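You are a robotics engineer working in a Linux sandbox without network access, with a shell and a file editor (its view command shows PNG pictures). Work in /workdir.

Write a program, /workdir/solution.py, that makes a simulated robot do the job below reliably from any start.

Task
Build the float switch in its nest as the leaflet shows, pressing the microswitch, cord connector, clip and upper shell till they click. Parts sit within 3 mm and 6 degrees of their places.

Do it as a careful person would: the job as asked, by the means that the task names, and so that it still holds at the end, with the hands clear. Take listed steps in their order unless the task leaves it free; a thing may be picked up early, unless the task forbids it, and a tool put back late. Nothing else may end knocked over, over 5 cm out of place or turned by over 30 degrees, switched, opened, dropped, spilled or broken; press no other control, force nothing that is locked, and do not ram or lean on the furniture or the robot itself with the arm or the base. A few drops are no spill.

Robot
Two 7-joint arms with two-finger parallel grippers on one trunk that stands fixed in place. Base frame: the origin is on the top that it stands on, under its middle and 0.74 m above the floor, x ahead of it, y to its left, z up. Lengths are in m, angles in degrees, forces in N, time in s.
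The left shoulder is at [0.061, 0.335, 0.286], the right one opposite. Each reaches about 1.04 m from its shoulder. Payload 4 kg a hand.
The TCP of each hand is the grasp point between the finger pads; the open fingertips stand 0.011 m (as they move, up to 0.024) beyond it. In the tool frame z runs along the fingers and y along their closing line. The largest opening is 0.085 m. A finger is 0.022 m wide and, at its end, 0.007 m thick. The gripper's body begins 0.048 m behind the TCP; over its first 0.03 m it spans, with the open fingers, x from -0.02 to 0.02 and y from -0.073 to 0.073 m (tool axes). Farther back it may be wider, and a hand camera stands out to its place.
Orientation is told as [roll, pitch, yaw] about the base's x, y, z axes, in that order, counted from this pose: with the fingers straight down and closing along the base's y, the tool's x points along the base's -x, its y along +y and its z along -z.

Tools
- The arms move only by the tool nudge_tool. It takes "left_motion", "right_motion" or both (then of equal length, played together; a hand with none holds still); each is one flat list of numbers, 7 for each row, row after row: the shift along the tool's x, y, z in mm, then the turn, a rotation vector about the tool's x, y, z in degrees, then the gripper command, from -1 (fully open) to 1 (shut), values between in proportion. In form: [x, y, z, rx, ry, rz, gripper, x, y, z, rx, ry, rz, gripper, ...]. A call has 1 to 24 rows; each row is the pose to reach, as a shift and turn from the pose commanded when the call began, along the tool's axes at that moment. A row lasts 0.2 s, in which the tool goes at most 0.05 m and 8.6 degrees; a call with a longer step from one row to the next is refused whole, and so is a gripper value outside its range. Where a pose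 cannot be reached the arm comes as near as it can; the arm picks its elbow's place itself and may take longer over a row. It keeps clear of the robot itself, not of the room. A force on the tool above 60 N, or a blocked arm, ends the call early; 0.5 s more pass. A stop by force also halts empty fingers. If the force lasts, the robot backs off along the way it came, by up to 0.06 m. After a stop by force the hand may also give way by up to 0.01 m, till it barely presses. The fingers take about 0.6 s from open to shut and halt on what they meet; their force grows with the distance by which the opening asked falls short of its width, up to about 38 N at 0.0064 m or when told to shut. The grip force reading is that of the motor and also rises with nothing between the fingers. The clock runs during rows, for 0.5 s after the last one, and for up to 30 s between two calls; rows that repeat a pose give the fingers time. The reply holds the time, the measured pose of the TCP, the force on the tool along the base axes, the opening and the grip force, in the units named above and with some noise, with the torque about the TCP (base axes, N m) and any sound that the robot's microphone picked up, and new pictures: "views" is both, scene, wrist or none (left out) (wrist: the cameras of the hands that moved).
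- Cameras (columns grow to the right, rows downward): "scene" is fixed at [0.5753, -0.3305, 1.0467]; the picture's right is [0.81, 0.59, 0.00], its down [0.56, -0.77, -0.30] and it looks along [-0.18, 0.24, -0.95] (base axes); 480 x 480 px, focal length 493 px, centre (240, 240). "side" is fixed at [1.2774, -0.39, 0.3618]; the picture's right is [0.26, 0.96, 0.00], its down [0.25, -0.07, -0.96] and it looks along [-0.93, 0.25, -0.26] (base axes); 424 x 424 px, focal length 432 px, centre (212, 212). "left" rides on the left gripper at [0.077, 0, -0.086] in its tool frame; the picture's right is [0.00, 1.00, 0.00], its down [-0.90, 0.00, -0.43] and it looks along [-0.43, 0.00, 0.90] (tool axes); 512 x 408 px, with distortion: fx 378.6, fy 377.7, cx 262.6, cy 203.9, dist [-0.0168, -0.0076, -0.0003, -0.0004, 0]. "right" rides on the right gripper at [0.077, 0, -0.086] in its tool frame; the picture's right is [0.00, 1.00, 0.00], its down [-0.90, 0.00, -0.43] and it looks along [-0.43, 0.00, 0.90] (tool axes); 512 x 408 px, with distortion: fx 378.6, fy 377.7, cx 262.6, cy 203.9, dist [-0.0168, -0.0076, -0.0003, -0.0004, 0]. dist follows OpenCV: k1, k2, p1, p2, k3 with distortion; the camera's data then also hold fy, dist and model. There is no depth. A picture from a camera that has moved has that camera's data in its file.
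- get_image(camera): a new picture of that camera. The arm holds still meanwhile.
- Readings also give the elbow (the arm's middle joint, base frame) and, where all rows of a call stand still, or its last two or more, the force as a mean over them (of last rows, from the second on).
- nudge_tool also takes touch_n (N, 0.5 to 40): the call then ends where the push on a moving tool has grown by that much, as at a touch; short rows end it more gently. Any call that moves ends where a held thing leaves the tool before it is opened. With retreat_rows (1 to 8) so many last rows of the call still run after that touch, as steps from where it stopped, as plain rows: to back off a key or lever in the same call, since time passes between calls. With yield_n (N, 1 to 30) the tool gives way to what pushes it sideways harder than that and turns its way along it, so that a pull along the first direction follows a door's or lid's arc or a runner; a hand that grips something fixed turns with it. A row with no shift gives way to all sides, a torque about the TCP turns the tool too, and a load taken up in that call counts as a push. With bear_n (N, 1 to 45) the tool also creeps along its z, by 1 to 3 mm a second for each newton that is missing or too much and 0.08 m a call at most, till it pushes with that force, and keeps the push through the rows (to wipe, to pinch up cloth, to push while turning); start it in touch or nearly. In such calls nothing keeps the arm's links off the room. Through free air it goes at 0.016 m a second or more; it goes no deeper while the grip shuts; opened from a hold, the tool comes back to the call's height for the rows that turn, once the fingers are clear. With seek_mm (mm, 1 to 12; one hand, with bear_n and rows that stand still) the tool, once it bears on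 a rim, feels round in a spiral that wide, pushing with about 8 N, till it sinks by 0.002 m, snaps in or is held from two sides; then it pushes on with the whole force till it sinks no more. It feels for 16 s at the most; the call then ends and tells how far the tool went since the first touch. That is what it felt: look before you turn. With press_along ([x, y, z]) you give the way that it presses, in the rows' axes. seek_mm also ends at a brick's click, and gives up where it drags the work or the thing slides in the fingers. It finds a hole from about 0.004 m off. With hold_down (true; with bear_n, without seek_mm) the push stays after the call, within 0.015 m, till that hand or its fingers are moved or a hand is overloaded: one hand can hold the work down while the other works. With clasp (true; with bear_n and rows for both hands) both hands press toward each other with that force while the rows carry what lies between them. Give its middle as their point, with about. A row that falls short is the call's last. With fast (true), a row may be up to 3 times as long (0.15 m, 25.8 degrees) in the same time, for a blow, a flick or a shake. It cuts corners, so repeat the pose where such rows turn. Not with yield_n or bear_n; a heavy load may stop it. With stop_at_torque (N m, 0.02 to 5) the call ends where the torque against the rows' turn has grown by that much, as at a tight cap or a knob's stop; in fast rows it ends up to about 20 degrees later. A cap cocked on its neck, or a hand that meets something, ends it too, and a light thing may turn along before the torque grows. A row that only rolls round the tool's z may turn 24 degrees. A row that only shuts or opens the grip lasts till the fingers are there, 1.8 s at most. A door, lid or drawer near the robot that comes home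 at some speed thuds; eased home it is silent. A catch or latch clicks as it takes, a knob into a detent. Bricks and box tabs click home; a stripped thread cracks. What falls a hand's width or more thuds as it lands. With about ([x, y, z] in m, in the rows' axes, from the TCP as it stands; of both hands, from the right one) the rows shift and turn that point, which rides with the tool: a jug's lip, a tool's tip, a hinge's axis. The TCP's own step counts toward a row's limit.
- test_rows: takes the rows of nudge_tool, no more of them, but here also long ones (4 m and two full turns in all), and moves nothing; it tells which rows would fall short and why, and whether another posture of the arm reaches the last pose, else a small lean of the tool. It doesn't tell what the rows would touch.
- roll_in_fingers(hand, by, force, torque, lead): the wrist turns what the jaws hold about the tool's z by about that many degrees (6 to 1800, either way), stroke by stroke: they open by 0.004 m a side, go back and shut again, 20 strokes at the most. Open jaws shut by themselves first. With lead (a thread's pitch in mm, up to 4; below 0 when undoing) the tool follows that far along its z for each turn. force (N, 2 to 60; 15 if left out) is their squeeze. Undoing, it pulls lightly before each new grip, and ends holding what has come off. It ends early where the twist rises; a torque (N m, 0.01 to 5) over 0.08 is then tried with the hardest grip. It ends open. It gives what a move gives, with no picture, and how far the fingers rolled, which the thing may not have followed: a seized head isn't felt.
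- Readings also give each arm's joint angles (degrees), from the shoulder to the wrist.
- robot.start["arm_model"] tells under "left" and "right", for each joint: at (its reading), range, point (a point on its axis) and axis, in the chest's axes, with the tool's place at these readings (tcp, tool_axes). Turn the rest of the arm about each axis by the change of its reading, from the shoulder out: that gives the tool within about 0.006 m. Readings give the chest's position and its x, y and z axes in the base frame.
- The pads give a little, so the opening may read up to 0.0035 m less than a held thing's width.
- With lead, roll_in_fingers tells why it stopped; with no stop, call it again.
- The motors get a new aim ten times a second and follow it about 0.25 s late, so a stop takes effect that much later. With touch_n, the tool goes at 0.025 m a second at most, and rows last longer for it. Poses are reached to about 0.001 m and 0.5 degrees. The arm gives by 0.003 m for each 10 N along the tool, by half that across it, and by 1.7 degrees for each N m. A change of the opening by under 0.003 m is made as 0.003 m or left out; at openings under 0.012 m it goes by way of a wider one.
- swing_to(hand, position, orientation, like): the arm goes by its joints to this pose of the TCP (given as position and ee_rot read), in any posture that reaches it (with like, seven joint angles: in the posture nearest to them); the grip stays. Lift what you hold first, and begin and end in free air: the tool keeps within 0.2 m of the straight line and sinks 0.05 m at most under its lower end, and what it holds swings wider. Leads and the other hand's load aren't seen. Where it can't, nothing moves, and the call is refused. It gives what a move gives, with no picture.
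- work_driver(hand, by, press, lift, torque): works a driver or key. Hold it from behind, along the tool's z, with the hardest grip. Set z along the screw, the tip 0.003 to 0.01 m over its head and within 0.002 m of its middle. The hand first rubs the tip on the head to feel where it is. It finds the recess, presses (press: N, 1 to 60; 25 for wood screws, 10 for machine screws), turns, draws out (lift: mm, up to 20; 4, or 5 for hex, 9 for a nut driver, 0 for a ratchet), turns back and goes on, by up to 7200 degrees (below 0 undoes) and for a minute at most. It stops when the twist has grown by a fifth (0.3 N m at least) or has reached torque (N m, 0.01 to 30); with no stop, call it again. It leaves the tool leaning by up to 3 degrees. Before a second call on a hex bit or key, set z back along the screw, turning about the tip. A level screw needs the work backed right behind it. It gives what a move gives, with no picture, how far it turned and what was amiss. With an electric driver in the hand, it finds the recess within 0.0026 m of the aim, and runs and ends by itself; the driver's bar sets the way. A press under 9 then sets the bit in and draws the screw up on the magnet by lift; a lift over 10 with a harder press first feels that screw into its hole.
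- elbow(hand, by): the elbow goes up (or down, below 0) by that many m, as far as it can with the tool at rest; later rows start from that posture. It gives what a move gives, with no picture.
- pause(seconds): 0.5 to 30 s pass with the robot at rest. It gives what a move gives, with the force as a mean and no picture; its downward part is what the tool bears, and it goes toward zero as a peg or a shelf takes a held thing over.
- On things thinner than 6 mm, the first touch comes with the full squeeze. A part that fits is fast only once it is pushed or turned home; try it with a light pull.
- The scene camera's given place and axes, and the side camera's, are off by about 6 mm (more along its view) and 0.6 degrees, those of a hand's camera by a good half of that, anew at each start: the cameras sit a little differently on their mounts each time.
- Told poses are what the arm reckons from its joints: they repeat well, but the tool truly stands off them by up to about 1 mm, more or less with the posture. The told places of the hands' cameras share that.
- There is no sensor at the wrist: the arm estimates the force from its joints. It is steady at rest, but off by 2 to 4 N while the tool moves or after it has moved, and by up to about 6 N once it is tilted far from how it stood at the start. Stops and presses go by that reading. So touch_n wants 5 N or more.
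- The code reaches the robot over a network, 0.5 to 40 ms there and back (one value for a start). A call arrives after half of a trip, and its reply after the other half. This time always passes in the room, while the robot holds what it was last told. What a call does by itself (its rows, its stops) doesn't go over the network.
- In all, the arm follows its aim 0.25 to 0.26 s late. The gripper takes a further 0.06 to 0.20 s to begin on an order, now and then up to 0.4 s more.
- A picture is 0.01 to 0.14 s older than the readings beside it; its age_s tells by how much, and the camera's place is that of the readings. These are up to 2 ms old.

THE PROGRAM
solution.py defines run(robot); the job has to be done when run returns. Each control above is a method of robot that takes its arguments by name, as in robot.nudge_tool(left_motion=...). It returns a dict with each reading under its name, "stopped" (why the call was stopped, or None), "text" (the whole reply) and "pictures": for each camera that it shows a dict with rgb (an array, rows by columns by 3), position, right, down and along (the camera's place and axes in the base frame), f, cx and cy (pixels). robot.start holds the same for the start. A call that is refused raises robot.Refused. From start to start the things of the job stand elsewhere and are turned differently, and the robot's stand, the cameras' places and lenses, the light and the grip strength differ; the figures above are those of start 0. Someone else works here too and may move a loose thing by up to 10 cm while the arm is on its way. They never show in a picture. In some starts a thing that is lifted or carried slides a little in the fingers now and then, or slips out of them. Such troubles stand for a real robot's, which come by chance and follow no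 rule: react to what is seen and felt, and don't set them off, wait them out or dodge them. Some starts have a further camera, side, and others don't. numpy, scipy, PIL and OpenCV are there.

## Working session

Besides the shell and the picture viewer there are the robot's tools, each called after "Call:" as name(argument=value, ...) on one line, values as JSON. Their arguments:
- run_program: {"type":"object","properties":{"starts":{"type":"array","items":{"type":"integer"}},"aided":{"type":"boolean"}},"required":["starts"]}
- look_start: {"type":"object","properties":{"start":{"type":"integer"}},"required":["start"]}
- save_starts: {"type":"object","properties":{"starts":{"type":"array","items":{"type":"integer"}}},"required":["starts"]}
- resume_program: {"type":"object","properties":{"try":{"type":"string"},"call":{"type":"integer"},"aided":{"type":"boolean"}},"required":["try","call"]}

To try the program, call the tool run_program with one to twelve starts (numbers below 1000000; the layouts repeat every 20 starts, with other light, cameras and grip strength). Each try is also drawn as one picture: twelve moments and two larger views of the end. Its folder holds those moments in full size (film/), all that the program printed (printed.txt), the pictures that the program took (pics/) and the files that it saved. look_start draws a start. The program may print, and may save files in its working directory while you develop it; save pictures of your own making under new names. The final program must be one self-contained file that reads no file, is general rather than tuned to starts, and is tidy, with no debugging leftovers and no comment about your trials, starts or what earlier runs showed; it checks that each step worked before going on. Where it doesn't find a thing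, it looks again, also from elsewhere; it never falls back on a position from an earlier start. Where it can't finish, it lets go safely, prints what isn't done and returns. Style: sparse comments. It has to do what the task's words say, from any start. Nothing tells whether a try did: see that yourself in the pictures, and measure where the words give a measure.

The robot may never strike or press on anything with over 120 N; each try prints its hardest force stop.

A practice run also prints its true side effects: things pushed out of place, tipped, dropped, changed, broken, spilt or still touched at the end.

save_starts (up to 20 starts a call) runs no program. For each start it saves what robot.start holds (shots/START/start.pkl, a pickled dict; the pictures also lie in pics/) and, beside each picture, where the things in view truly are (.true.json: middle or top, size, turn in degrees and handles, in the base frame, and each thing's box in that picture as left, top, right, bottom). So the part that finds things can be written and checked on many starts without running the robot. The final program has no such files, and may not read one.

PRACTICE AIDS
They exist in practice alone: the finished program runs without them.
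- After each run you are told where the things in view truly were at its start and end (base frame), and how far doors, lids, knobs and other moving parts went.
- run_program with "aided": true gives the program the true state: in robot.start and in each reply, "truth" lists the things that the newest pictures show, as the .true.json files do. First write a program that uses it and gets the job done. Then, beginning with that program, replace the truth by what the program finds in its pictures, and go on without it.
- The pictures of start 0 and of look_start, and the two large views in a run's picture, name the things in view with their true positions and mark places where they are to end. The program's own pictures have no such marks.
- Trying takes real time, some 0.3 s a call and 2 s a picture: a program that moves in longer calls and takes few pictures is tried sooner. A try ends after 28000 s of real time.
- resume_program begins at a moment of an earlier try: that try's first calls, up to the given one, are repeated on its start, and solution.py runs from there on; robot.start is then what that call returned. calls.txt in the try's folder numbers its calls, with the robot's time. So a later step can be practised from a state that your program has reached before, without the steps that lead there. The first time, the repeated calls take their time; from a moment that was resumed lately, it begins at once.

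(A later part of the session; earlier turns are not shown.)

Call:
run_program(starts=[80,81,82,83,84,85,86,87,88,89,90,91])

```text
start 80: the program ran to its end; ended at 437 s after 268 calls; force stops 0; side effects: none; picture: runs/039_start80/film.png
truly, at the start (base frame, m): lower shell middle [0.15, 0.067, 0.009], turned -81.0 degrees; ball cage middle [0.26, -0.038, 0.008], turned 13.0 degrees; striker middle [0.405, -0.215, 0.01], turned -114.0 degrees; steel ball middle [0.501, -0.2, 0.01], turned -26.0 degrees; microswitch middle [0.28, -0.171, 0.005], turned 154.0 degrees; cord connector middle [0.424, 0.046, 0.008], turned -91.0 degrees; cage clip middle [0.721, -0.03, 0.008], turned 28.0 degrees; upper shell middle [0.514, -0.35, 0.014], turned -64.0 degrees; leaflet middle [0.433, 0.254, 0.133], turned -5.0 degrees
truly, at the end (base frame, m): lower shell middle [0.452, -0.1, 0.017], turned 0.0 degrees; ball cage middle [0.434, -0.1, 0.02], turned 0.0 degrees; striker middle [0.456, -0.099, 0.025], turned 0.0 degrees; steel ball middle [0.431, -0.099, 0.024], turned -25.0 degrees; microswitch middle [0.474, -0.1, 0.023], turned 0.0 degrees; cord connector middle [0.51, -0.1, 0.022], turned -1.0 degrees; cage clip middle [0.434, -0.1, 0.032], turned -180.0 degrees; upper shell middle [0.452, -0.1, 0.032], turned 0.0 degrees
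Trouble: the lower shell is not as it was seen
The float switch is built.
END sim time 437.2 calls 268 real 364

start 81: the program ran to its end; ended at 370 s after 239 calls; force stops 0; side effects: none; picture: runs/039_start81/film.png
truly, at the start (base frame, m): lower shell middle [0.41, 0.081, 0.009], turned 147.0 degrees; ball cage middle [0.294, -0.182, 0.008], turned 87.0 degrees; striker middle [0.281, -0.077, 0.01], turned 38.0 degrees; steel ball middle [0.616, -0.081, 0.01], turned -126.0 degrees; microswitch middle [0.184, -0.176, 0.005], turned 151.0 degrees; cord connector middle [0.528, 0.001, 0.008], turned -111.0 degrees; cage clip middle [0.734, -0.087, 0.008], turned 59.0 degrees; upper shell middle [0.399, -0.247, 0.014], turned 166.0 degrees; leaflet middle [0.417, 0.258, 0.133], turned 3.0 degrees
truly, at the end (base frame, m): lower shell middle [0.452, -0.1, 0.017], turned 0.0 degrees; ball cage middle [0.435, -0.1, 0.02], turned 0.0 degrees; striker middle [0.456, -0.1, 0.025], turned 1.0 degrees; steel ball middle [0.431, -0.1, 0.024], turned -125.0 degrees; microswitch middle [0.475, -0.1, 0.023], turned 0.0 degrees; cord connector middle [0.51, -0.1, 0.022], turned 0.0 degrees; cage clip middle [0.435, -0.1, 0.032], turned -180.0 degrees; upper shell middle [0.452, -0.1, 0.032], turned 0.0 degrees
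The float switch is built.
END sim time 370.4 calls 239 real 323

start 82: the program ran to its end; ended at 348 s after 251 calls; force stops 0; side effects: none; picture: runs/039_start82/film.png
truly, at the start (base frame, m): lower shell middle [0.35, -0.112, 0.009], turned -92.0 degrees; ball cage middle [0.387, 0.142, 0.008], turned -87.0 degrees; striker middle [0.209, 0.006, 0.01], turned -44.0 degrees; steel ball middle [0.564, 0.045, 0.01], turned -83.0 degrees; microswitch middle [0.273, -0.054, 0.005], turned 0.0 degrees; cord connector middle [0.524, 0.041, 0.008], turned -58.0 degrees; cage clip middle [0.723, 0.064, 0.008], turned -30.0 degrees; upper shell middle [0.7, -0.053, 0.014], turned 21.0 degrees; leaflet middle [0.498, 0.31, 0.133], turned -5.0 degrees
truly, at the end (base frame, m): lower shell middle [0.502, -0.05, 0.017], turned 0.0 degrees; ball cage middle [0.485, -0.05, 0.02], turned 1.0 degrees; striker middle [0.506, -0.049, 0.025], turned -1.0 degrees; steel ball middle [0.481, -0.049, 0.024], turned -82.0 degrees; microswitch middle [0.524, -0.05, 0.023], turned 0.0 degrees; cord connector middle [0.56, -0.05, 0.022], turned 0.0 degrees; cage clip middle [0.485, -0.05, 0.032], turned 1.0 degrees; upper shell middle [0.502, -0.05, 0.032], turned 0.0 degrees
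The float switch is built.
END sim time 347.9 calls 251 real 311

start 83: the program ran to its end; ended at 383 s after 260 calls; force stops 0; side effects: none; picture: runs/039_start83/film.png
truly, at the start (base frame, m): lower shell middle [0.366, -0.175, 0.009], turned -130.0 degrees; ball cage middle [0.321, -0.013, 0.008], turned -74.0 degrees; striker middle [0.319, 0.103, 0.01], turned -34.0 degrees; steel ball middle [0.739, 0.13, 0.01], turned -36.0 degrees; microswitch middle [0.38, -0.06, 0.005], turned 35.0 degrees; cord connector middle [0.524, -0.183, 0.008], turned 55.0 degrees; cage clip middle [0.537, 0.112, 0.008], turned 80.0 degrees; upper shell middle [0.639, 0.064, 0.014], turned 91.0 degrees; leaflet middle [0.592, 0.299, 0.133], turned -4.0 degrees
truly, at the end (base frame, m): lower shell middle [0.502, -0.05, 0.017], turned 0.0 degrees; ball cage middle [0.485, -0.051, 0.02], turned 0.0 degrees; striker middle [0.507, -0.05, 0.025], turned 2.0 degrees; steel ball middle [0.479, -0.051, 0.024], turned -76.0 degrees; microswitch middle [0.525, -0.05, 0.023], turned 0.0 degrees; cord connector middle [0.56, -0.05, 0.022], turned 0.0 degrees; cage clip middle [0.485, -0.051, 0.032], turned 0.0 degrees; upper shell middle [0.502, -0.05, 0.032], turned 0.0 degrees
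Trouble: the ball cage slipped out of the fingers
The float switch is built.
END sim time 383.1 calls 260 real 338

start 84: the program ran to its end; ended at 363 s after 251 calls; force stops 0; side effects: none; picture: runs/039_start84/film.png
truly, at the start (base frame, m): lower shell middle [0.324, -0.122, 0.009], turned -131.0 degrees; ball cage middle [0.33, 0.086, 0.008], turned 59.0 degrees; striker middle [0.371, -0.033, 0.01], turned -122.0 degrees; steel ball middle [0.641, -0.205, 0.01], turned -66.0 degrees; microswitch middle [0.496, -0.167, 0.005], turned 162.0 degrees; cord connector middle [0.553, -0.14, 0.008], turned 41.0 degrees; cage clip middle [0.668, 0.072, 0.008], turned 80.0 degrees; upper shell middle [0.414, 0.084, 0.014], turned -93.0 degrees; leaflet middle [0.404, 0.276, 0.133], turned -6.0 degrees
truly, at the end (base frame, m): lower shell middle [0.502, -0.05, 0.017], turned 0.0 degrees; ball cage middle [0.484, -0.049, 0.02], turned 0.0 degrees; striker middle [0.505, -0.049, 0.025], turned 0.0 degrees; steel ball middle [0.481, -0.049, 0.024], turned -26.0 degrees; microswitch middle [0.524, -0.05, 0.023], turned 0.0 degrees; cord connector middle [0.56, -0.05, 0.022], turned -1.0 degrees; cage clip middle [0.484, -0.049, 0.032], turned 0.0 degrees; upper shell middle [0.502, -0.05, 0.032], turned 0.0 degrees
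The float switch is built.
END sim time 363.5 calls 251 real 325

start 85: the program ran to its end; ended at 740 s after 396 calls; force stops 0; side effects: none; picture: runs/039_start85/film.png
truly, at the start (base frame, m): lower shell middle [0.007, -0.187, 0.009], turned 12.0 degrees; ball cage middle [0.406, -0.355, 0.008], turned 54.0 degrees; striker middle [0.128, -0.214, 0.01], turned 89.0 degrees; steel ball middle [0.228, -0.368, 0.01], turned -153.0 degrees; microswitch middle [0.268, -0.091, 0.005], turned -126.0 degrees; cord connector middle [0.501, -0.311, 0.008], turned 19.0 degrees; cage clip middle [0.365, -0.154, 0.008], turned 108.0 degrees; upper shell middle [0.296, -0.534, 0.014], turned 110.0 degrees; leaflet middle [0.544, -0.04, 0.133], turned -53.0 degrees
truly, at the end (base frame, m): lower shell middle [0.284, -0.284, 0.017], turned -45.0 degrees; ball cage middle [0.447, -0.277, 0.008], turned -45.0 degrees; striker middle [0.128, -0.214, 0.01], turned 89.0 degrees; steel ball middle [0.228, -0.368, 0.01], turned -153.0 degrees; microswitch middle [0.3, -0.3, 0.023], turned -45.0 degrees; cord connector middle [0.325, -0.325, 0.022], turned -45.0 degrees; cage clip middle [0.365, -0.154, 0.008], turned 108.0 degrees; upper shell middle [0.296, -0.534, 0.014], turned 110.0 degrees
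Trouble: the ball cage is not as it was seen
Not done: ball cage, striker, steel ball, clip, upper shell
END sim time 739.6 calls 396 real 559

start 86: the program ran to its end; ended at 567 s after 336 calls; force stops 0; side effects: none; picture: runs/039_start86/film.png
truly, at the start (base frame, m): lower shell middle [0.236, 0.009, 0.009], turned -178.0 degrees; ball cage middle [0.338, -0.026, 0.008], turned -172.0 degrees; striker middle [0.258, -0.158, 0.01], turned -166.0 degrees; steel ball middle [0.606, 0.062, 0.01], turned -115.0 degrees; microswitch middle [0.328, 0.138, 0.005], turned 106.0 degrees; cord connector middle [0.605, -0.143, 0.008], turned -152.0 degrees; cage clip middle [0.399, -0.219, 0.008], turned 163.0 degrees; upper shell middle [0.809, -0.122, 0.014], turned -49.0 degrees; leaflet middle [0.594, 0.275, 0.133], turned 19.0 degrees
truly, at the end (base frame, m): lower shell middle [0.502, -0.05, 0.017], turned 0.0 degrees; ball cage middle [0.484, -0.051, 0.02], turned -1.0 degrees; striker middle [0.506, -0.05, 0.025], turned -1.0 degrees; steel ball middle [0.484, -0.051, 0.024], turned -115.0 degrees; microswitch middle [0.524, -0.051, 0.023], turned -1.0 degrees; cord connector middle [0.56, -0.051, 0.022], turned -1.0 degrees; cage clip middle [0.484, -0.051, 0.032], turned 179.0 degrees; upper shell middle [0.502, -0.05, 0.032], turned 0.0 degrees
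Trouble: the lower shell is not as it was seen
Trouble: the microswitch slipped out of the fingers
The float switch is built.
END sim time 567.0 calls 336 real 463

start 87: the program ran to its end; ended at 399 s after 257 calls; force stops 0; side effects: none; picture: runs/039_start87/film.png
truly, at the start (base frame, m): lower shell middle [0.163, 0.049, 0.009], turned 22.0 degrees; ball cage middle [0.17, -0.044, 0.008], turned 35.0 degrees; striker middle [0.189, -0.11, 0.01], turned 60.0 degrees; steel ball middle [0.422, 0.036, 0.01], turned 54.0 degrees; microswitch middle [0.099, 0.134, 0.005], turned -166.0 degrees; cord connector middle [0.385, -0.237, 0.008], turned -70.0 degrees; cage clip middle [0.121, -0.172, 0.008], turned 24.0 degrees; upper shell middle [0.435, -0.084, 0.014], turned -114.0 degrees; leaflet middle [0.639, -0.073, 0.133], turned -87.0 degrees
truly, at the end (base frame, m): lower shell middle [0.3, -0.052, 0.017], turned -90.0 degrees; ball cage middle [0.3, -0.035, 0.02], turned -90.0 degrees; steel ball middle [0.3, -0.031, 0.024], turned 65.0 degrees; microswitch middle [0.3, -0.074, 0.023], turned -90.0 degrees; cord connector middle [0.3, -0.11, 0.022], turned -90.0 degrees; cage clip middle [0.3, -0.035, 0.032], turned 90.0 degrees; upper shell middle [0.3, -0.052, 0.032], turned -90.0 degrees
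The float switch is built.
END sim time 399.2 calls 257 real 355

start 88: the program ran to its end; ended at 394 s after 253 calls; force stops 0; side effects: none; picture: runs/039_start88/film.png
truly, at the start (base frame, m): lower shell middle [0.147, -0.121, 0.009], turned -99.0 degrees; ball cage middle [0.419, 0.028, 0.008], turned 77.0 degrees; striker middle [0.272, -0.134, 0.01], turned 108.0 degrees; steel ball middle [0.472, -0.055, 0.01], turned -112.0 degrees; microswitch middle [0.081, -0.164, 0.005], turned -112.0 degrees; cord connector middle [0.31, 0.033, 0.008], turned 69.0 degrees; cage clip middle [0.508, 0.067, 0.008], turned 62.0 degrees; upper shell middle [0.406, -0.206, 0.014], turned -16.0 degrees; leaflet middle [0.42, 0.278, 0.133], turned 11.0 degrees
truly, at the end (base frame, m): lower shell middle [0.302, -0.05, 0.017], turned 0.0 degrees; ball cage middle [0.285, -0.049, 0.02], turned 0.0 degrees; striker middle [0.306, -0.049, 0.025], turned 0.0 degrees; steel ball middle [0.281, -0.049, 0.024], turned -72.0 degrees; microswitch middle [0.324, -0.05, 0.023], turned 1.0 degrees; cord connector middle [0.36, -0.05, 0.022], turned -1.0 degrees; cage clip middle [0.285, -0.049, 0.032], turned 0.0 degrees; upper shell middle [0.302, -0.05, 0.032], turned 0.0 degrees
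Trouble: the clip is not as it was seen
The float switch is built.
END sim time 393.9 calls 253 real 335

start 89: the program ran to its end; ended at 859 s after 411 calls; force stops 0; side effects: none; picture: runs/039_start89/film.png
truly, at the start (base frame, m): lower shell middle [0.504, -0.241, 0.009], turned 126.0 degrees; ball cage middle [0.555, 0.078, 0.008], turned -6.0 degrees; striker middle [0.375, -0.085, 0.01], turned -69.0 degrees; steel ball middle [0.677, 0.06, 0.01], turned 129.0 degrees; microswitch middle [0.31, -0.132, 0.005], turned 109.0 degrees; cord connector middle [0.44, 0.091, 0.008], turned -137.0 degrees; cage clip middle [0.348, 0.07, 0.008], turned -179.0 degrees; upper shell middle [0.745, -0.131, 0.014], turned -144.0 degrees; leaflet middle [0.419, 0.281, 0.133], turned -3.0 degrees
truly, at the end (base frame, m): lower shell middle [0.502, -0.05, 0.017], turned 0.0 degrees; ball cage middle [0.484, -0.05, 0.02], turned 0.0 degrees; striker middle [0.506, -0.05, 0.025], turned 0.0 degrees; steel ball middle [0.481, -0.05, 0.024], turned 89.0 degrees; microswitch middle [0.524, -0.05, 0.023], turned 0.0 degrees; cord connector middle [0.56, -0.05, 0.022], turned -1.0 degrees; cage clip middle [0.484, -0.05, 0.032], turned -180.0 degrees; upper shell middle [0.502, -0.05, 0.032], turned 0.0 degrees
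Trouble: the cord connector slipped out of the fingers
Trouble: the cord connector is not as it was seen
The float switch is built.
END sim time 858.9 calls 411 real 744

start 90: the program ran to its end; ended at 368 s after 248 calls; force stops 0; side effects: none; picture: runs/039_start90/film.png
truly, at the start (base frame, m): lower shell middle [0.419, -0.272, 0.009], turned 52.0 degrees; ball cage middle [0.341, -0.119, 0.008], turned -131.0 degrees; striker middle [0.573, -0.243, 0.01], turned -49.0 degrees; steel ball middle [0.362, -0.034, 0.01], turned 143.0 degrees; microswitch middle [0.347, 0.017, 0.005], turned -108.0 degrees; cord connector middle [0.508, 0.103, 0.008], turned -127.0 degrees; cage clip middle [0.571, 0.132, 0.008], turned -149.0 degrees; upper shell middle [0.646, 0.026, 0.014], turned -164.0 degrees; leaflet middle [0.495, 0.281, 0.133], turned 2.0 degrees
truly, at the end (base frame, m): lower shell middle [0.452, -0.05, 0.017], turned 0.0 degrees; ball cage middle [0.435, -0.051, 0.02], turned 1.0 degrees; striker middle [0.456, -0.05, 0.025], turned 1.0 degrees; steel ball middle [0.431, -0.05, 0.024], turned 144.0 degrees; microswitch middle [0.475, -0.05, 0.023], turned 1.0 degrees; cord connector middle [0.51, -0.05, 0.022], turned 0.0 degrees; cage clip middle [0.435, -0.051, 0.032], turned -180.0 degrees; upper shell middle [0.452, -0.05, 0.032], turned 0.0 degrees
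The float switch is built.
END sim time 367.8 calls 248 real 325

start 91: the program ran to its end; ended at 398 s after 271 calls; force stops 0; side effects: none; picture: runs/039_start91/film.png
truly, at the start (base frame, m): lower shell middle [0.148, -0.037, 0.009], turned 17.0 degrees; ball cage middle [0.41, -0.188, 0.008], turned -98.0 degrees; striker middle [0.365, 0.165, 0.01], turned -84.0 degrees; steel ball middle [0.426, 0.037, 0.01], turned -87.0 degrees; microswitch middle [0.488, 0.064, 0.005], turned -58.0 degrees; cord connector middle [0.64, -0.213, 0.008], turned 23.0 degrees; cage clip middle [0.298, -0.176, 0.008], turned 52.0 degrees; upper shell middle [0.638, -0.002, 0.014], turned 47.0 degrees; leaflet middle [0.393, 0.312, 0.133], turned -6.0 degrees
truly, at the end (base frame, m): lower shell middle [0.402, -0.05, 0.017], turned 0.0 degrees; ball cage middle [0.385, -0.05, 0.02], turned 0.0 degrees; striker middle [0.407, -0.05, 0.025], turned 0.0 degrees; steel ball middle [0.382, -0.051, 0.024], turned -88.0 degrees; microswitch middle [0.424, -0.05, 0.023], turned 0.0 degrees; cord connector middle [0.46, -0.05, 0.022], turned -1.0 degrees; cage clip middle [0.385, -0.05, 0.032], turned 0.0 degrees; upper shell middle [0.402, -0.05, 0.032], turned 0.0 degrees
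Trouble: the striker is not as it was seen
The float switch is built.
END sim time 398.3 calls 271 real 346
```

```bash
cd /workdir; cat runs/039_start85/printed.txt; echo; wc -l runs/039_start85/notes.txt; head -c 9000 runs/039_start85/notes.txt
```

```text
Trouble: the ball cage is not as it was seen
Not done: ball cage, striker, steel ball, clip, upper shell
END sim time 739.6 calls 396 real 559

224 runs/039_start85/notes.txt
nest (434.0 36.0 0.0 | 0.0 0.0 128.0) 0.416
mount left [-2.9503  0.9816  6.5896] [-0.0865 -0.094  -0.1962] 0.823
mount left [-2.8546  0.9876  6.799 ] [-0.0916 -0.1226 -0.1343] 0.82
mount left [-2.9509  1.0412  6.6904] [-0.0453 -0.077  -0.1692] 0.816
mount left [-2.8058  1.2115  7.0666] [ 0.009  -0.1468 -0.1441] 0.796
nest (284.0 -283.3 0.0 | 0.0 0.0 -46.0) 0.868
leaflet (474.0 -100.0 0.0 | 0.0 0.0 -53.0) 0.916
nest (284.0 -285.5 0.1 | -0.0 -0.0 -45.2) 0.783 [0.78, 0.34]
spot lower shell [ 0.0041 -0.1872  0.    ] [0.1]
spot microswitch [ 0.2693 -0.0923  0.    ] [0.3, 0.6, 3.2]
spot cord connector [ 0.5069 -0.3106  0.    ] [0.1, 1.3, 2.1]
spot ball cage None [2.8, 2.8, 3.1]
spot striker [ 0.1253 -0.2182  0.    ] [0.2]
spot steel ball [ 0.2262 -0.3735  0.    ] [0.6, 2.5, 2.6]
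spot clip [ 0.365 -0.155  0.   ] [0.1, 0.1]
spot upper shell [ 0.2981 -0.5584  0.    ] [0.9, 1.8]
===== lower shell 20.9 18
recognise lower shell 0.732 (6.5 -187.1 0.1 | -0.0 0.0 11.6) colour 0.114
grasp (0, 0) True left width 0.052 lie None
track (6.3 -187.2 0.2 | -0.0 0.0 11.6) 0.759
track (6.2 -187.2 0.3 | -0.0 0.1 11.6) 0.709
gripped (6.6 -187.8 0.3 | -0.2 0.3 12.0) 0.641 width 0.052 in hand (-0.2 0.2 0.2 | -0.3 0.4 0.5)
in hand (0.1 0.0 -0.1 | 0.0 -0.0 0.0) kept 0.628 free 0.632 px 0.15 0.052
in hand (0.3 -0.0 -0.3 | 0.0 -0.2 -0.0) kept 0.653 free 0.668 px 0.346 0.052
nest moved (0.1 0.2 -0.1 | 0.0 -0.0 -0.0) 0.73
hover error (-0.4 -0.1 53.1 | 0.1 0.1 0.0)
in hand (0.2 -0.0 -0.3 | 0.1 -0.1 0.0) kept 0.654 free 0.663 px 0.278 0.052
nest moved (0.0 -0.2 0.1 | -0.0 0.0 0.1) 0.77
hover error (-0.4 -0.0 8.5 | 0.1 0.1 -0.0)
in hand (-0.1 -0.0 -0.0 | 0.0 0.1 -0.0) kept 0.699 free 0.705 px 0.15 0.052
down (0.1 -0.5 0.4 | -0.2 0.1 -0.0) [-0.9  1.1  4.4] proud 0.566
nest moved (-0.3 0.2 -0.1 | 0.0 -0.0 -0.1) 0.80 / lower shell (0.1 -0.4 0.0 | -0.0 0.0 0.1) 0.77
built lower shell (-0.2 -0.5 0.4 | -0.3 0.4 0.2) 0.785 
===== microswitch 59.5 44
recognise microswitch 0.684 (266.2 -93.2 -0.1 | -0.0 0.0 -126.4) colour 0.332
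grasp (0, 0) True left width 0.028 lie None
track (266.2 -93.3 -0.2 | -0.0 0.0 -126.7) 0.753
track (266.2 -93.0 -0.4 | -0.0 0.0 -126.5) 0.737
gripped (266.3 -93.1 -0.4 | -0.0 -0.2 -126.4) 0.687 width 0.028 in hand (0.2 -0.0 0.3 | 0.1 -0.2 0.1)
in hand (-0.1 -0.0 0.1 | -0.0 0.5 -0.1) kept 0.78 free 0.796 px 0.253 0.028
in hand (0.7 -0.0 1.1 | -0.0 -2.1 -0.2) kept 0.622 free 0.692 px 1.516 0.028
nest moved (0.7 0.0 0.3 | 0.0 -0.0 -0.0) 0.81 / lower shell (0.4 -0.4 -0.0 | 0.0 -0.0 0.0) 0.73
hover error (-0.6 0.3 42.2 | 0.1 0.0 -0.1)
in hand (0.1 -0.0 0.3 | -0.0 0.7 -0.0) kept 0.726 free 0.766 px 0.288 0.028
nest moved (-0.2 -0.2 -0.2 | -0.0 -0.0 0.1) 0.76 / lower shell (0.5 -0.4 0.0 | 0.0 0.0 0.1) 0.63
hover error (0.1 -0.3 10.2 | 0.1 0.1 -0.2)
in hand (0.3 -0.1 0.5 | -0.0 0.4 0.0) kept 0.722 free 0.778 px 0.292 0.028
down (-0.0 -0.4 0.6 | -0.0 0.1 -0.2) [-1.2 -0.1  2.5] proud 0.582
nest moved (0.1 0.2 0.1 | 0.0 -0.0 -0.0) 0.82 / lower shell (0.3 -0.4 0.0 | -0.0 0.0 -0.0) 0.68
built microswitch (0.4 -0.2 1.2 | -0.1 0.3 -0.2) 0.693 
press touch (-0.3 -0.4 -0.5 | -0.2 0.1 -0.1) [ 0.6 -0.1  6.1]
push 0.01 [ 1.6 -2.4 12.2] (-0.6 -0.4 -0.5 | -0.4 0.6 -0.2)
push 0.013 [ 1.1 -1.8 16. ] (-0.7 -0.5 -0.4 | -0.5 0.8 -0.1)
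push 0.016 [ 0.8 -1.9 18.2] (-0.8 -0.6 -0.4 | -0.6 0.9 -0.1)
push 0.019 [ 1.6 -2.2 21.5] (-1.3 -0.4 -0.3 | -0.6 1.1 -0.2)
push 0.022 [ 1.6 -2.4 24.9] (-1.4 -0.5 -0.3 | -0.7 1.3 -0.1)
push 0.025 [ 1.8 -1.6 28.3] (-1.6 -0.6 -0.2 | -0.8 1.5 -0.2)
   [nudge_tool t=104.6] heard: snap
push 0.028 [ 2.9 -4.7 29.6] (-1.2 -1.0 0.6 | -0.9 1.7 -0.2)
===== cord connector 109.4 80
mount right [2.553  2.5858 7.6127] [-0.1454  0.3107  0.0946] 0.8
mount right [2.5652 2.5415 7.3423] [-0.148   0.3286  0.1418] 0.786
mount right [2.5547 2.5943 7.8616] [-0.1612  0.316   0.0973] 0.765
mount right [2.5685 2.4728 7.499 ] [-0.1763  0.3215  0.1155] 0.769
recognise cord connector 0.543 (500.2 -310.4 0.0 | 0.0 -0.0 19.4) colour 0.26
grasp (0, 0) True right width 0.016 lie None
track (501.2 -309.8 -0.1 | 0.0 -0.0 19.4) 0.697
track (501.3 -309.9 -0.4 | 0.0 -0.0 19.3) 0.805
gripped (501.5 -310.2 -0.4 | 0.0 -0.2 19.3) 0.757 width 0.016 in hand (0.2 0.0 0.4 | -0.0 -0.2 0.0)
in hand (-0.5 0.0 -0.2 | 0.0 1.6 0.0) kept 0.795 free 0.854 px 0.571 0.016
in hand (-0.3 -0.0 -0.2 | 0.0 0.4 -0.1) kept 0.713 free 0.721 px 0.205 0.016
nest moved (-0.9 1.8 -0.8 | 0.0 -0.0 0.2) 0.79 / lower shell (-0.1 -0.5 0.0 | -0.0 0.0 0.0) 0.64
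hover error (1.3 -1.9 47.3 | -0.0 -0.2 -0.1)
in hand (-0.4 -0.0 -0.4 | 0.0 0.3 0.0) kept 0.708 free 0.717 px 0.204 0.016
nest moved (0.3 -0.0 -0.3 | -0.0 0.0 0.1) 0.77 / lower shell (-0.1 -0.4 0.0 | 0.0 -0.0 0.1) 0.41
hover error (-0.8 -0.4 17.5 | -0.1 -0.1 -0.1)
in hand (-0.7 -0.0 -0.3 | 0.0 1.6 0.0) kept 0.681 free 0.718 px 0.58 0.016
down (-0.1 0.3 1.9 | -0.1 0.1 -0.1) [-1.9 -1.2  5.4] proud 1.94
nest moved (-0.4 0.1 0.3 | -0.0 0.0 -0.1) 0.78 / lower shell (-0.4 -0.1 0.0 | -0.0 0.0 -0.1) 0.73
built cord connector (0.0 0.0 1.2 | 0.0 -0.2 0.2) 0.733 
   [nudge_tool t=160.7] stopped in row 10 (right hand): the force on the tool changed by as much as was asked; the commanded pose now lies on the row's line, as far along as the tool got
press touch (-0.1 -0.0 -0.4 | -0.1 -0.1 -0.0) [-2.3 -1.4 -0.5]
   [nudge_tool t=162.2] heard: snap
push 0.01 [ 0.9 -2.3 25. ] (0.2 0.3 0.7 | 0.3 0.3 -0.0)
===== ball cage 166.2 118
recognise ball cage 0.719 (418.1 -337.6 -0.2 | 0.0 -0.0 54.5) colour 0.219
grasp (0, 0) False right width 0.027 lie 0.0
track (414.9 -332.2 -0.2 | 0.0 -0.0 54.4) 0.022
TROUBLE Trouble('the ball cage is not as it was seen') 183.8 127
===== ball cage 183.8 127
recognise ball cage 0.712 (460.8 -276.0 -0.1 | -0.0 0.0 54.5) colour 0.876
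recognise steel ball 0.283 (467.2 -259.0 -0.0 | 0.0 -0.0 -178.6) colour 12.658
grasp (0, 0) False right width 0.027 lie 0.0
track (461.2 -275.1 -0.3 | 0.0 -0.0 54.6) 0.812
track (461.2 -275.2 -0.9 | 0.0 -0.0 54.5) 0.742
gripped (460.9 -275.6 -0.9 | -0.0 -0.1 54.9) 0.665 width 0.027 in hand (0.1 0.0 0.3 | -0.0 0.0 0.2)
set down at (446.0 -276.0 0.0 | 0.0 0.0 -45.0)
===== ball cage 216.9 142
guesses ball cage [8.14, 7.63, 6.03, 5.95, 5.69, 5.68, 5.52, 5.38]
astray ball cage score 20.644 share 0.73 [ 446.5 -276.     7.3] yaw -45.107 lean 0.007 
astray took 4.965 views 144 146
grasp (0, 0) False right width 0.027 lie 0.0
track (446.6 -276.2 -0.5 | 0.0 0.0 -45.0) 0.78
track (446.2 -276.4 -0.9 | 0.0 -0.0 -45.0) 0.738
gripped (446.0 -276.1 -0.8 | 0.1 -0.1 -44.9) 0.707 width 0.027 in hand (0.0 0.0 -0.2 | -0.1 -0.1 -0.0)
set down at (446.0 -276.0 0.0 | 0.0 0.0 -45.0)
===== ball cage 253.8 160
guesses ball cage [8.19, 7.63, 6.12, 5.94, 5.77, 5.62, 5.57, 5.38]
astray ball cage score 19.945 share 0.708 [ 446.8 -276.1    7.7] yaw -44.853 lean 0.009 
astray took 4.991 views 162 164
grasp (0, 0) False right width 0.027 lie 0.0
track (447.0 -276.6 -0.3 | 0.0 0.0 -44.9) 0.757
track (446.3 -276.3 -0.8 | 0.0 -0.0 -44.9) 0.721
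gripped (446.4 -276.4 -0.8 | 0.1 -0.0 -44.9) 0.734 width 0.027 in hand (-0.3 0.0 0.2 | -0.1 -0.0 0.1)
set down at (446.0 -276.0 0.0 | 0.0 0.0 -45.0)
===== ball cage 290.5 178
guesses ball cage [8.25, 7.85, 6.23, 6.13, 5.86, 5.81, 5.79, 5.58]
astray ball cage score 20.873 share 0.74 [ 446.7 -275.9    7.4] yaw -44.94 lean 0.003 
astray took 4.988 views 180 182
grasp (0, 0) False right width 0.027 lie 0.0
track (446.6 -276.0 -0.4 | 0.0 -0.0 -44.9) 0.778
track (446.5 -275.8 -0.7 | 0.0 -0.0 -44.9) 0.723
gripped (446.7 -275.8 -0.9 | 0.2 -0.1 -45.0) 0.686 width 0.027 in hand (-0.3 0.0 -0.1 | -0.0 -0.1 0.1)
set down at (446.0 -276.0 0.0 | 0.0 0.0 -45.0)
===== ball cage 327.0 196
guesses ball cage [8.22, 7.69, 6.31, 6.22, 6.14, 5.86, 5.84, 5.7]
astray ball cage score 19.509 share 0.695 [ 446.5 -276.2    7.5] yaw -45.032 lean 0.013 
astray took 4.778 views 198 200
grasp (0, 0) False right width 0.027 lie 0.0
track (446.6 -276.4 -0.3 | 0.0 0.0 -45.0) 0.789
track (446.4 -276.4 -0.7 | 0.0 -0.0 -45.0) 0.709
gripped (446.6 -276.2 -0.8 | 0.1 -0.1 -45.0) 0.675 width 0.027 in hand (0.2 0.0 -0.4 | -0.1 -0.1 0.1)
set down at (446.0 -276.0 0.0 | 0.0 0.0 -45.0)
===== ball cage 364.1 214
guesses ball cage [8.25, 7.79, 6.04, 6.01, 5.77, 5.67, 5.52, 5.49]
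astray ball cage score 19.407 share 0.693 [ 446.5 -276.1    6.9] yaw -45.096 lean 0.016 
astray took 5.27 views 216 218
grasp (0, 0) False right width 0.027 lie 0.0
track (446.7 -276.3 -0.7 | 0.0 0.0 -45.0) 0.748
track (446.4 -276.2 -0.9 | 0.0 0.0 -45.0) 0.718
gripped (446.0 -276.4 -0.8 | 0.1 0.1 -45.0) 0.69 width 0.027 in hand (-0.2 0.0 -0.2 | -0.1 0.1 -0.1)
set down at (446.0 -276.0 0.0 | 0.0 0.0 -45.0)
===== ball cage 401.3 232
guesses ball cage [8.22, 7.58, 6.04, 5.96, 5.71, 5.7, 5.58, 5.45]
astray ball cage score 20.731 share 0.732 [ 446.4 -276.     7.2] yaw -45.175 lean 0.007 
astray took 4.489 views 234 236
grasp (0, 0) False right width 0.027 lie 0.0
track (446.7 -276.2 -0.6 | 0.0 0.0 -45.0) 0.761
track (446.4 -276.5 -0.8 | 0.0 -0.0 -45.1) 0.716
gripped (446.0 -276.5 -0.8 | 0.0 0.1 -45.2) 0.686
```

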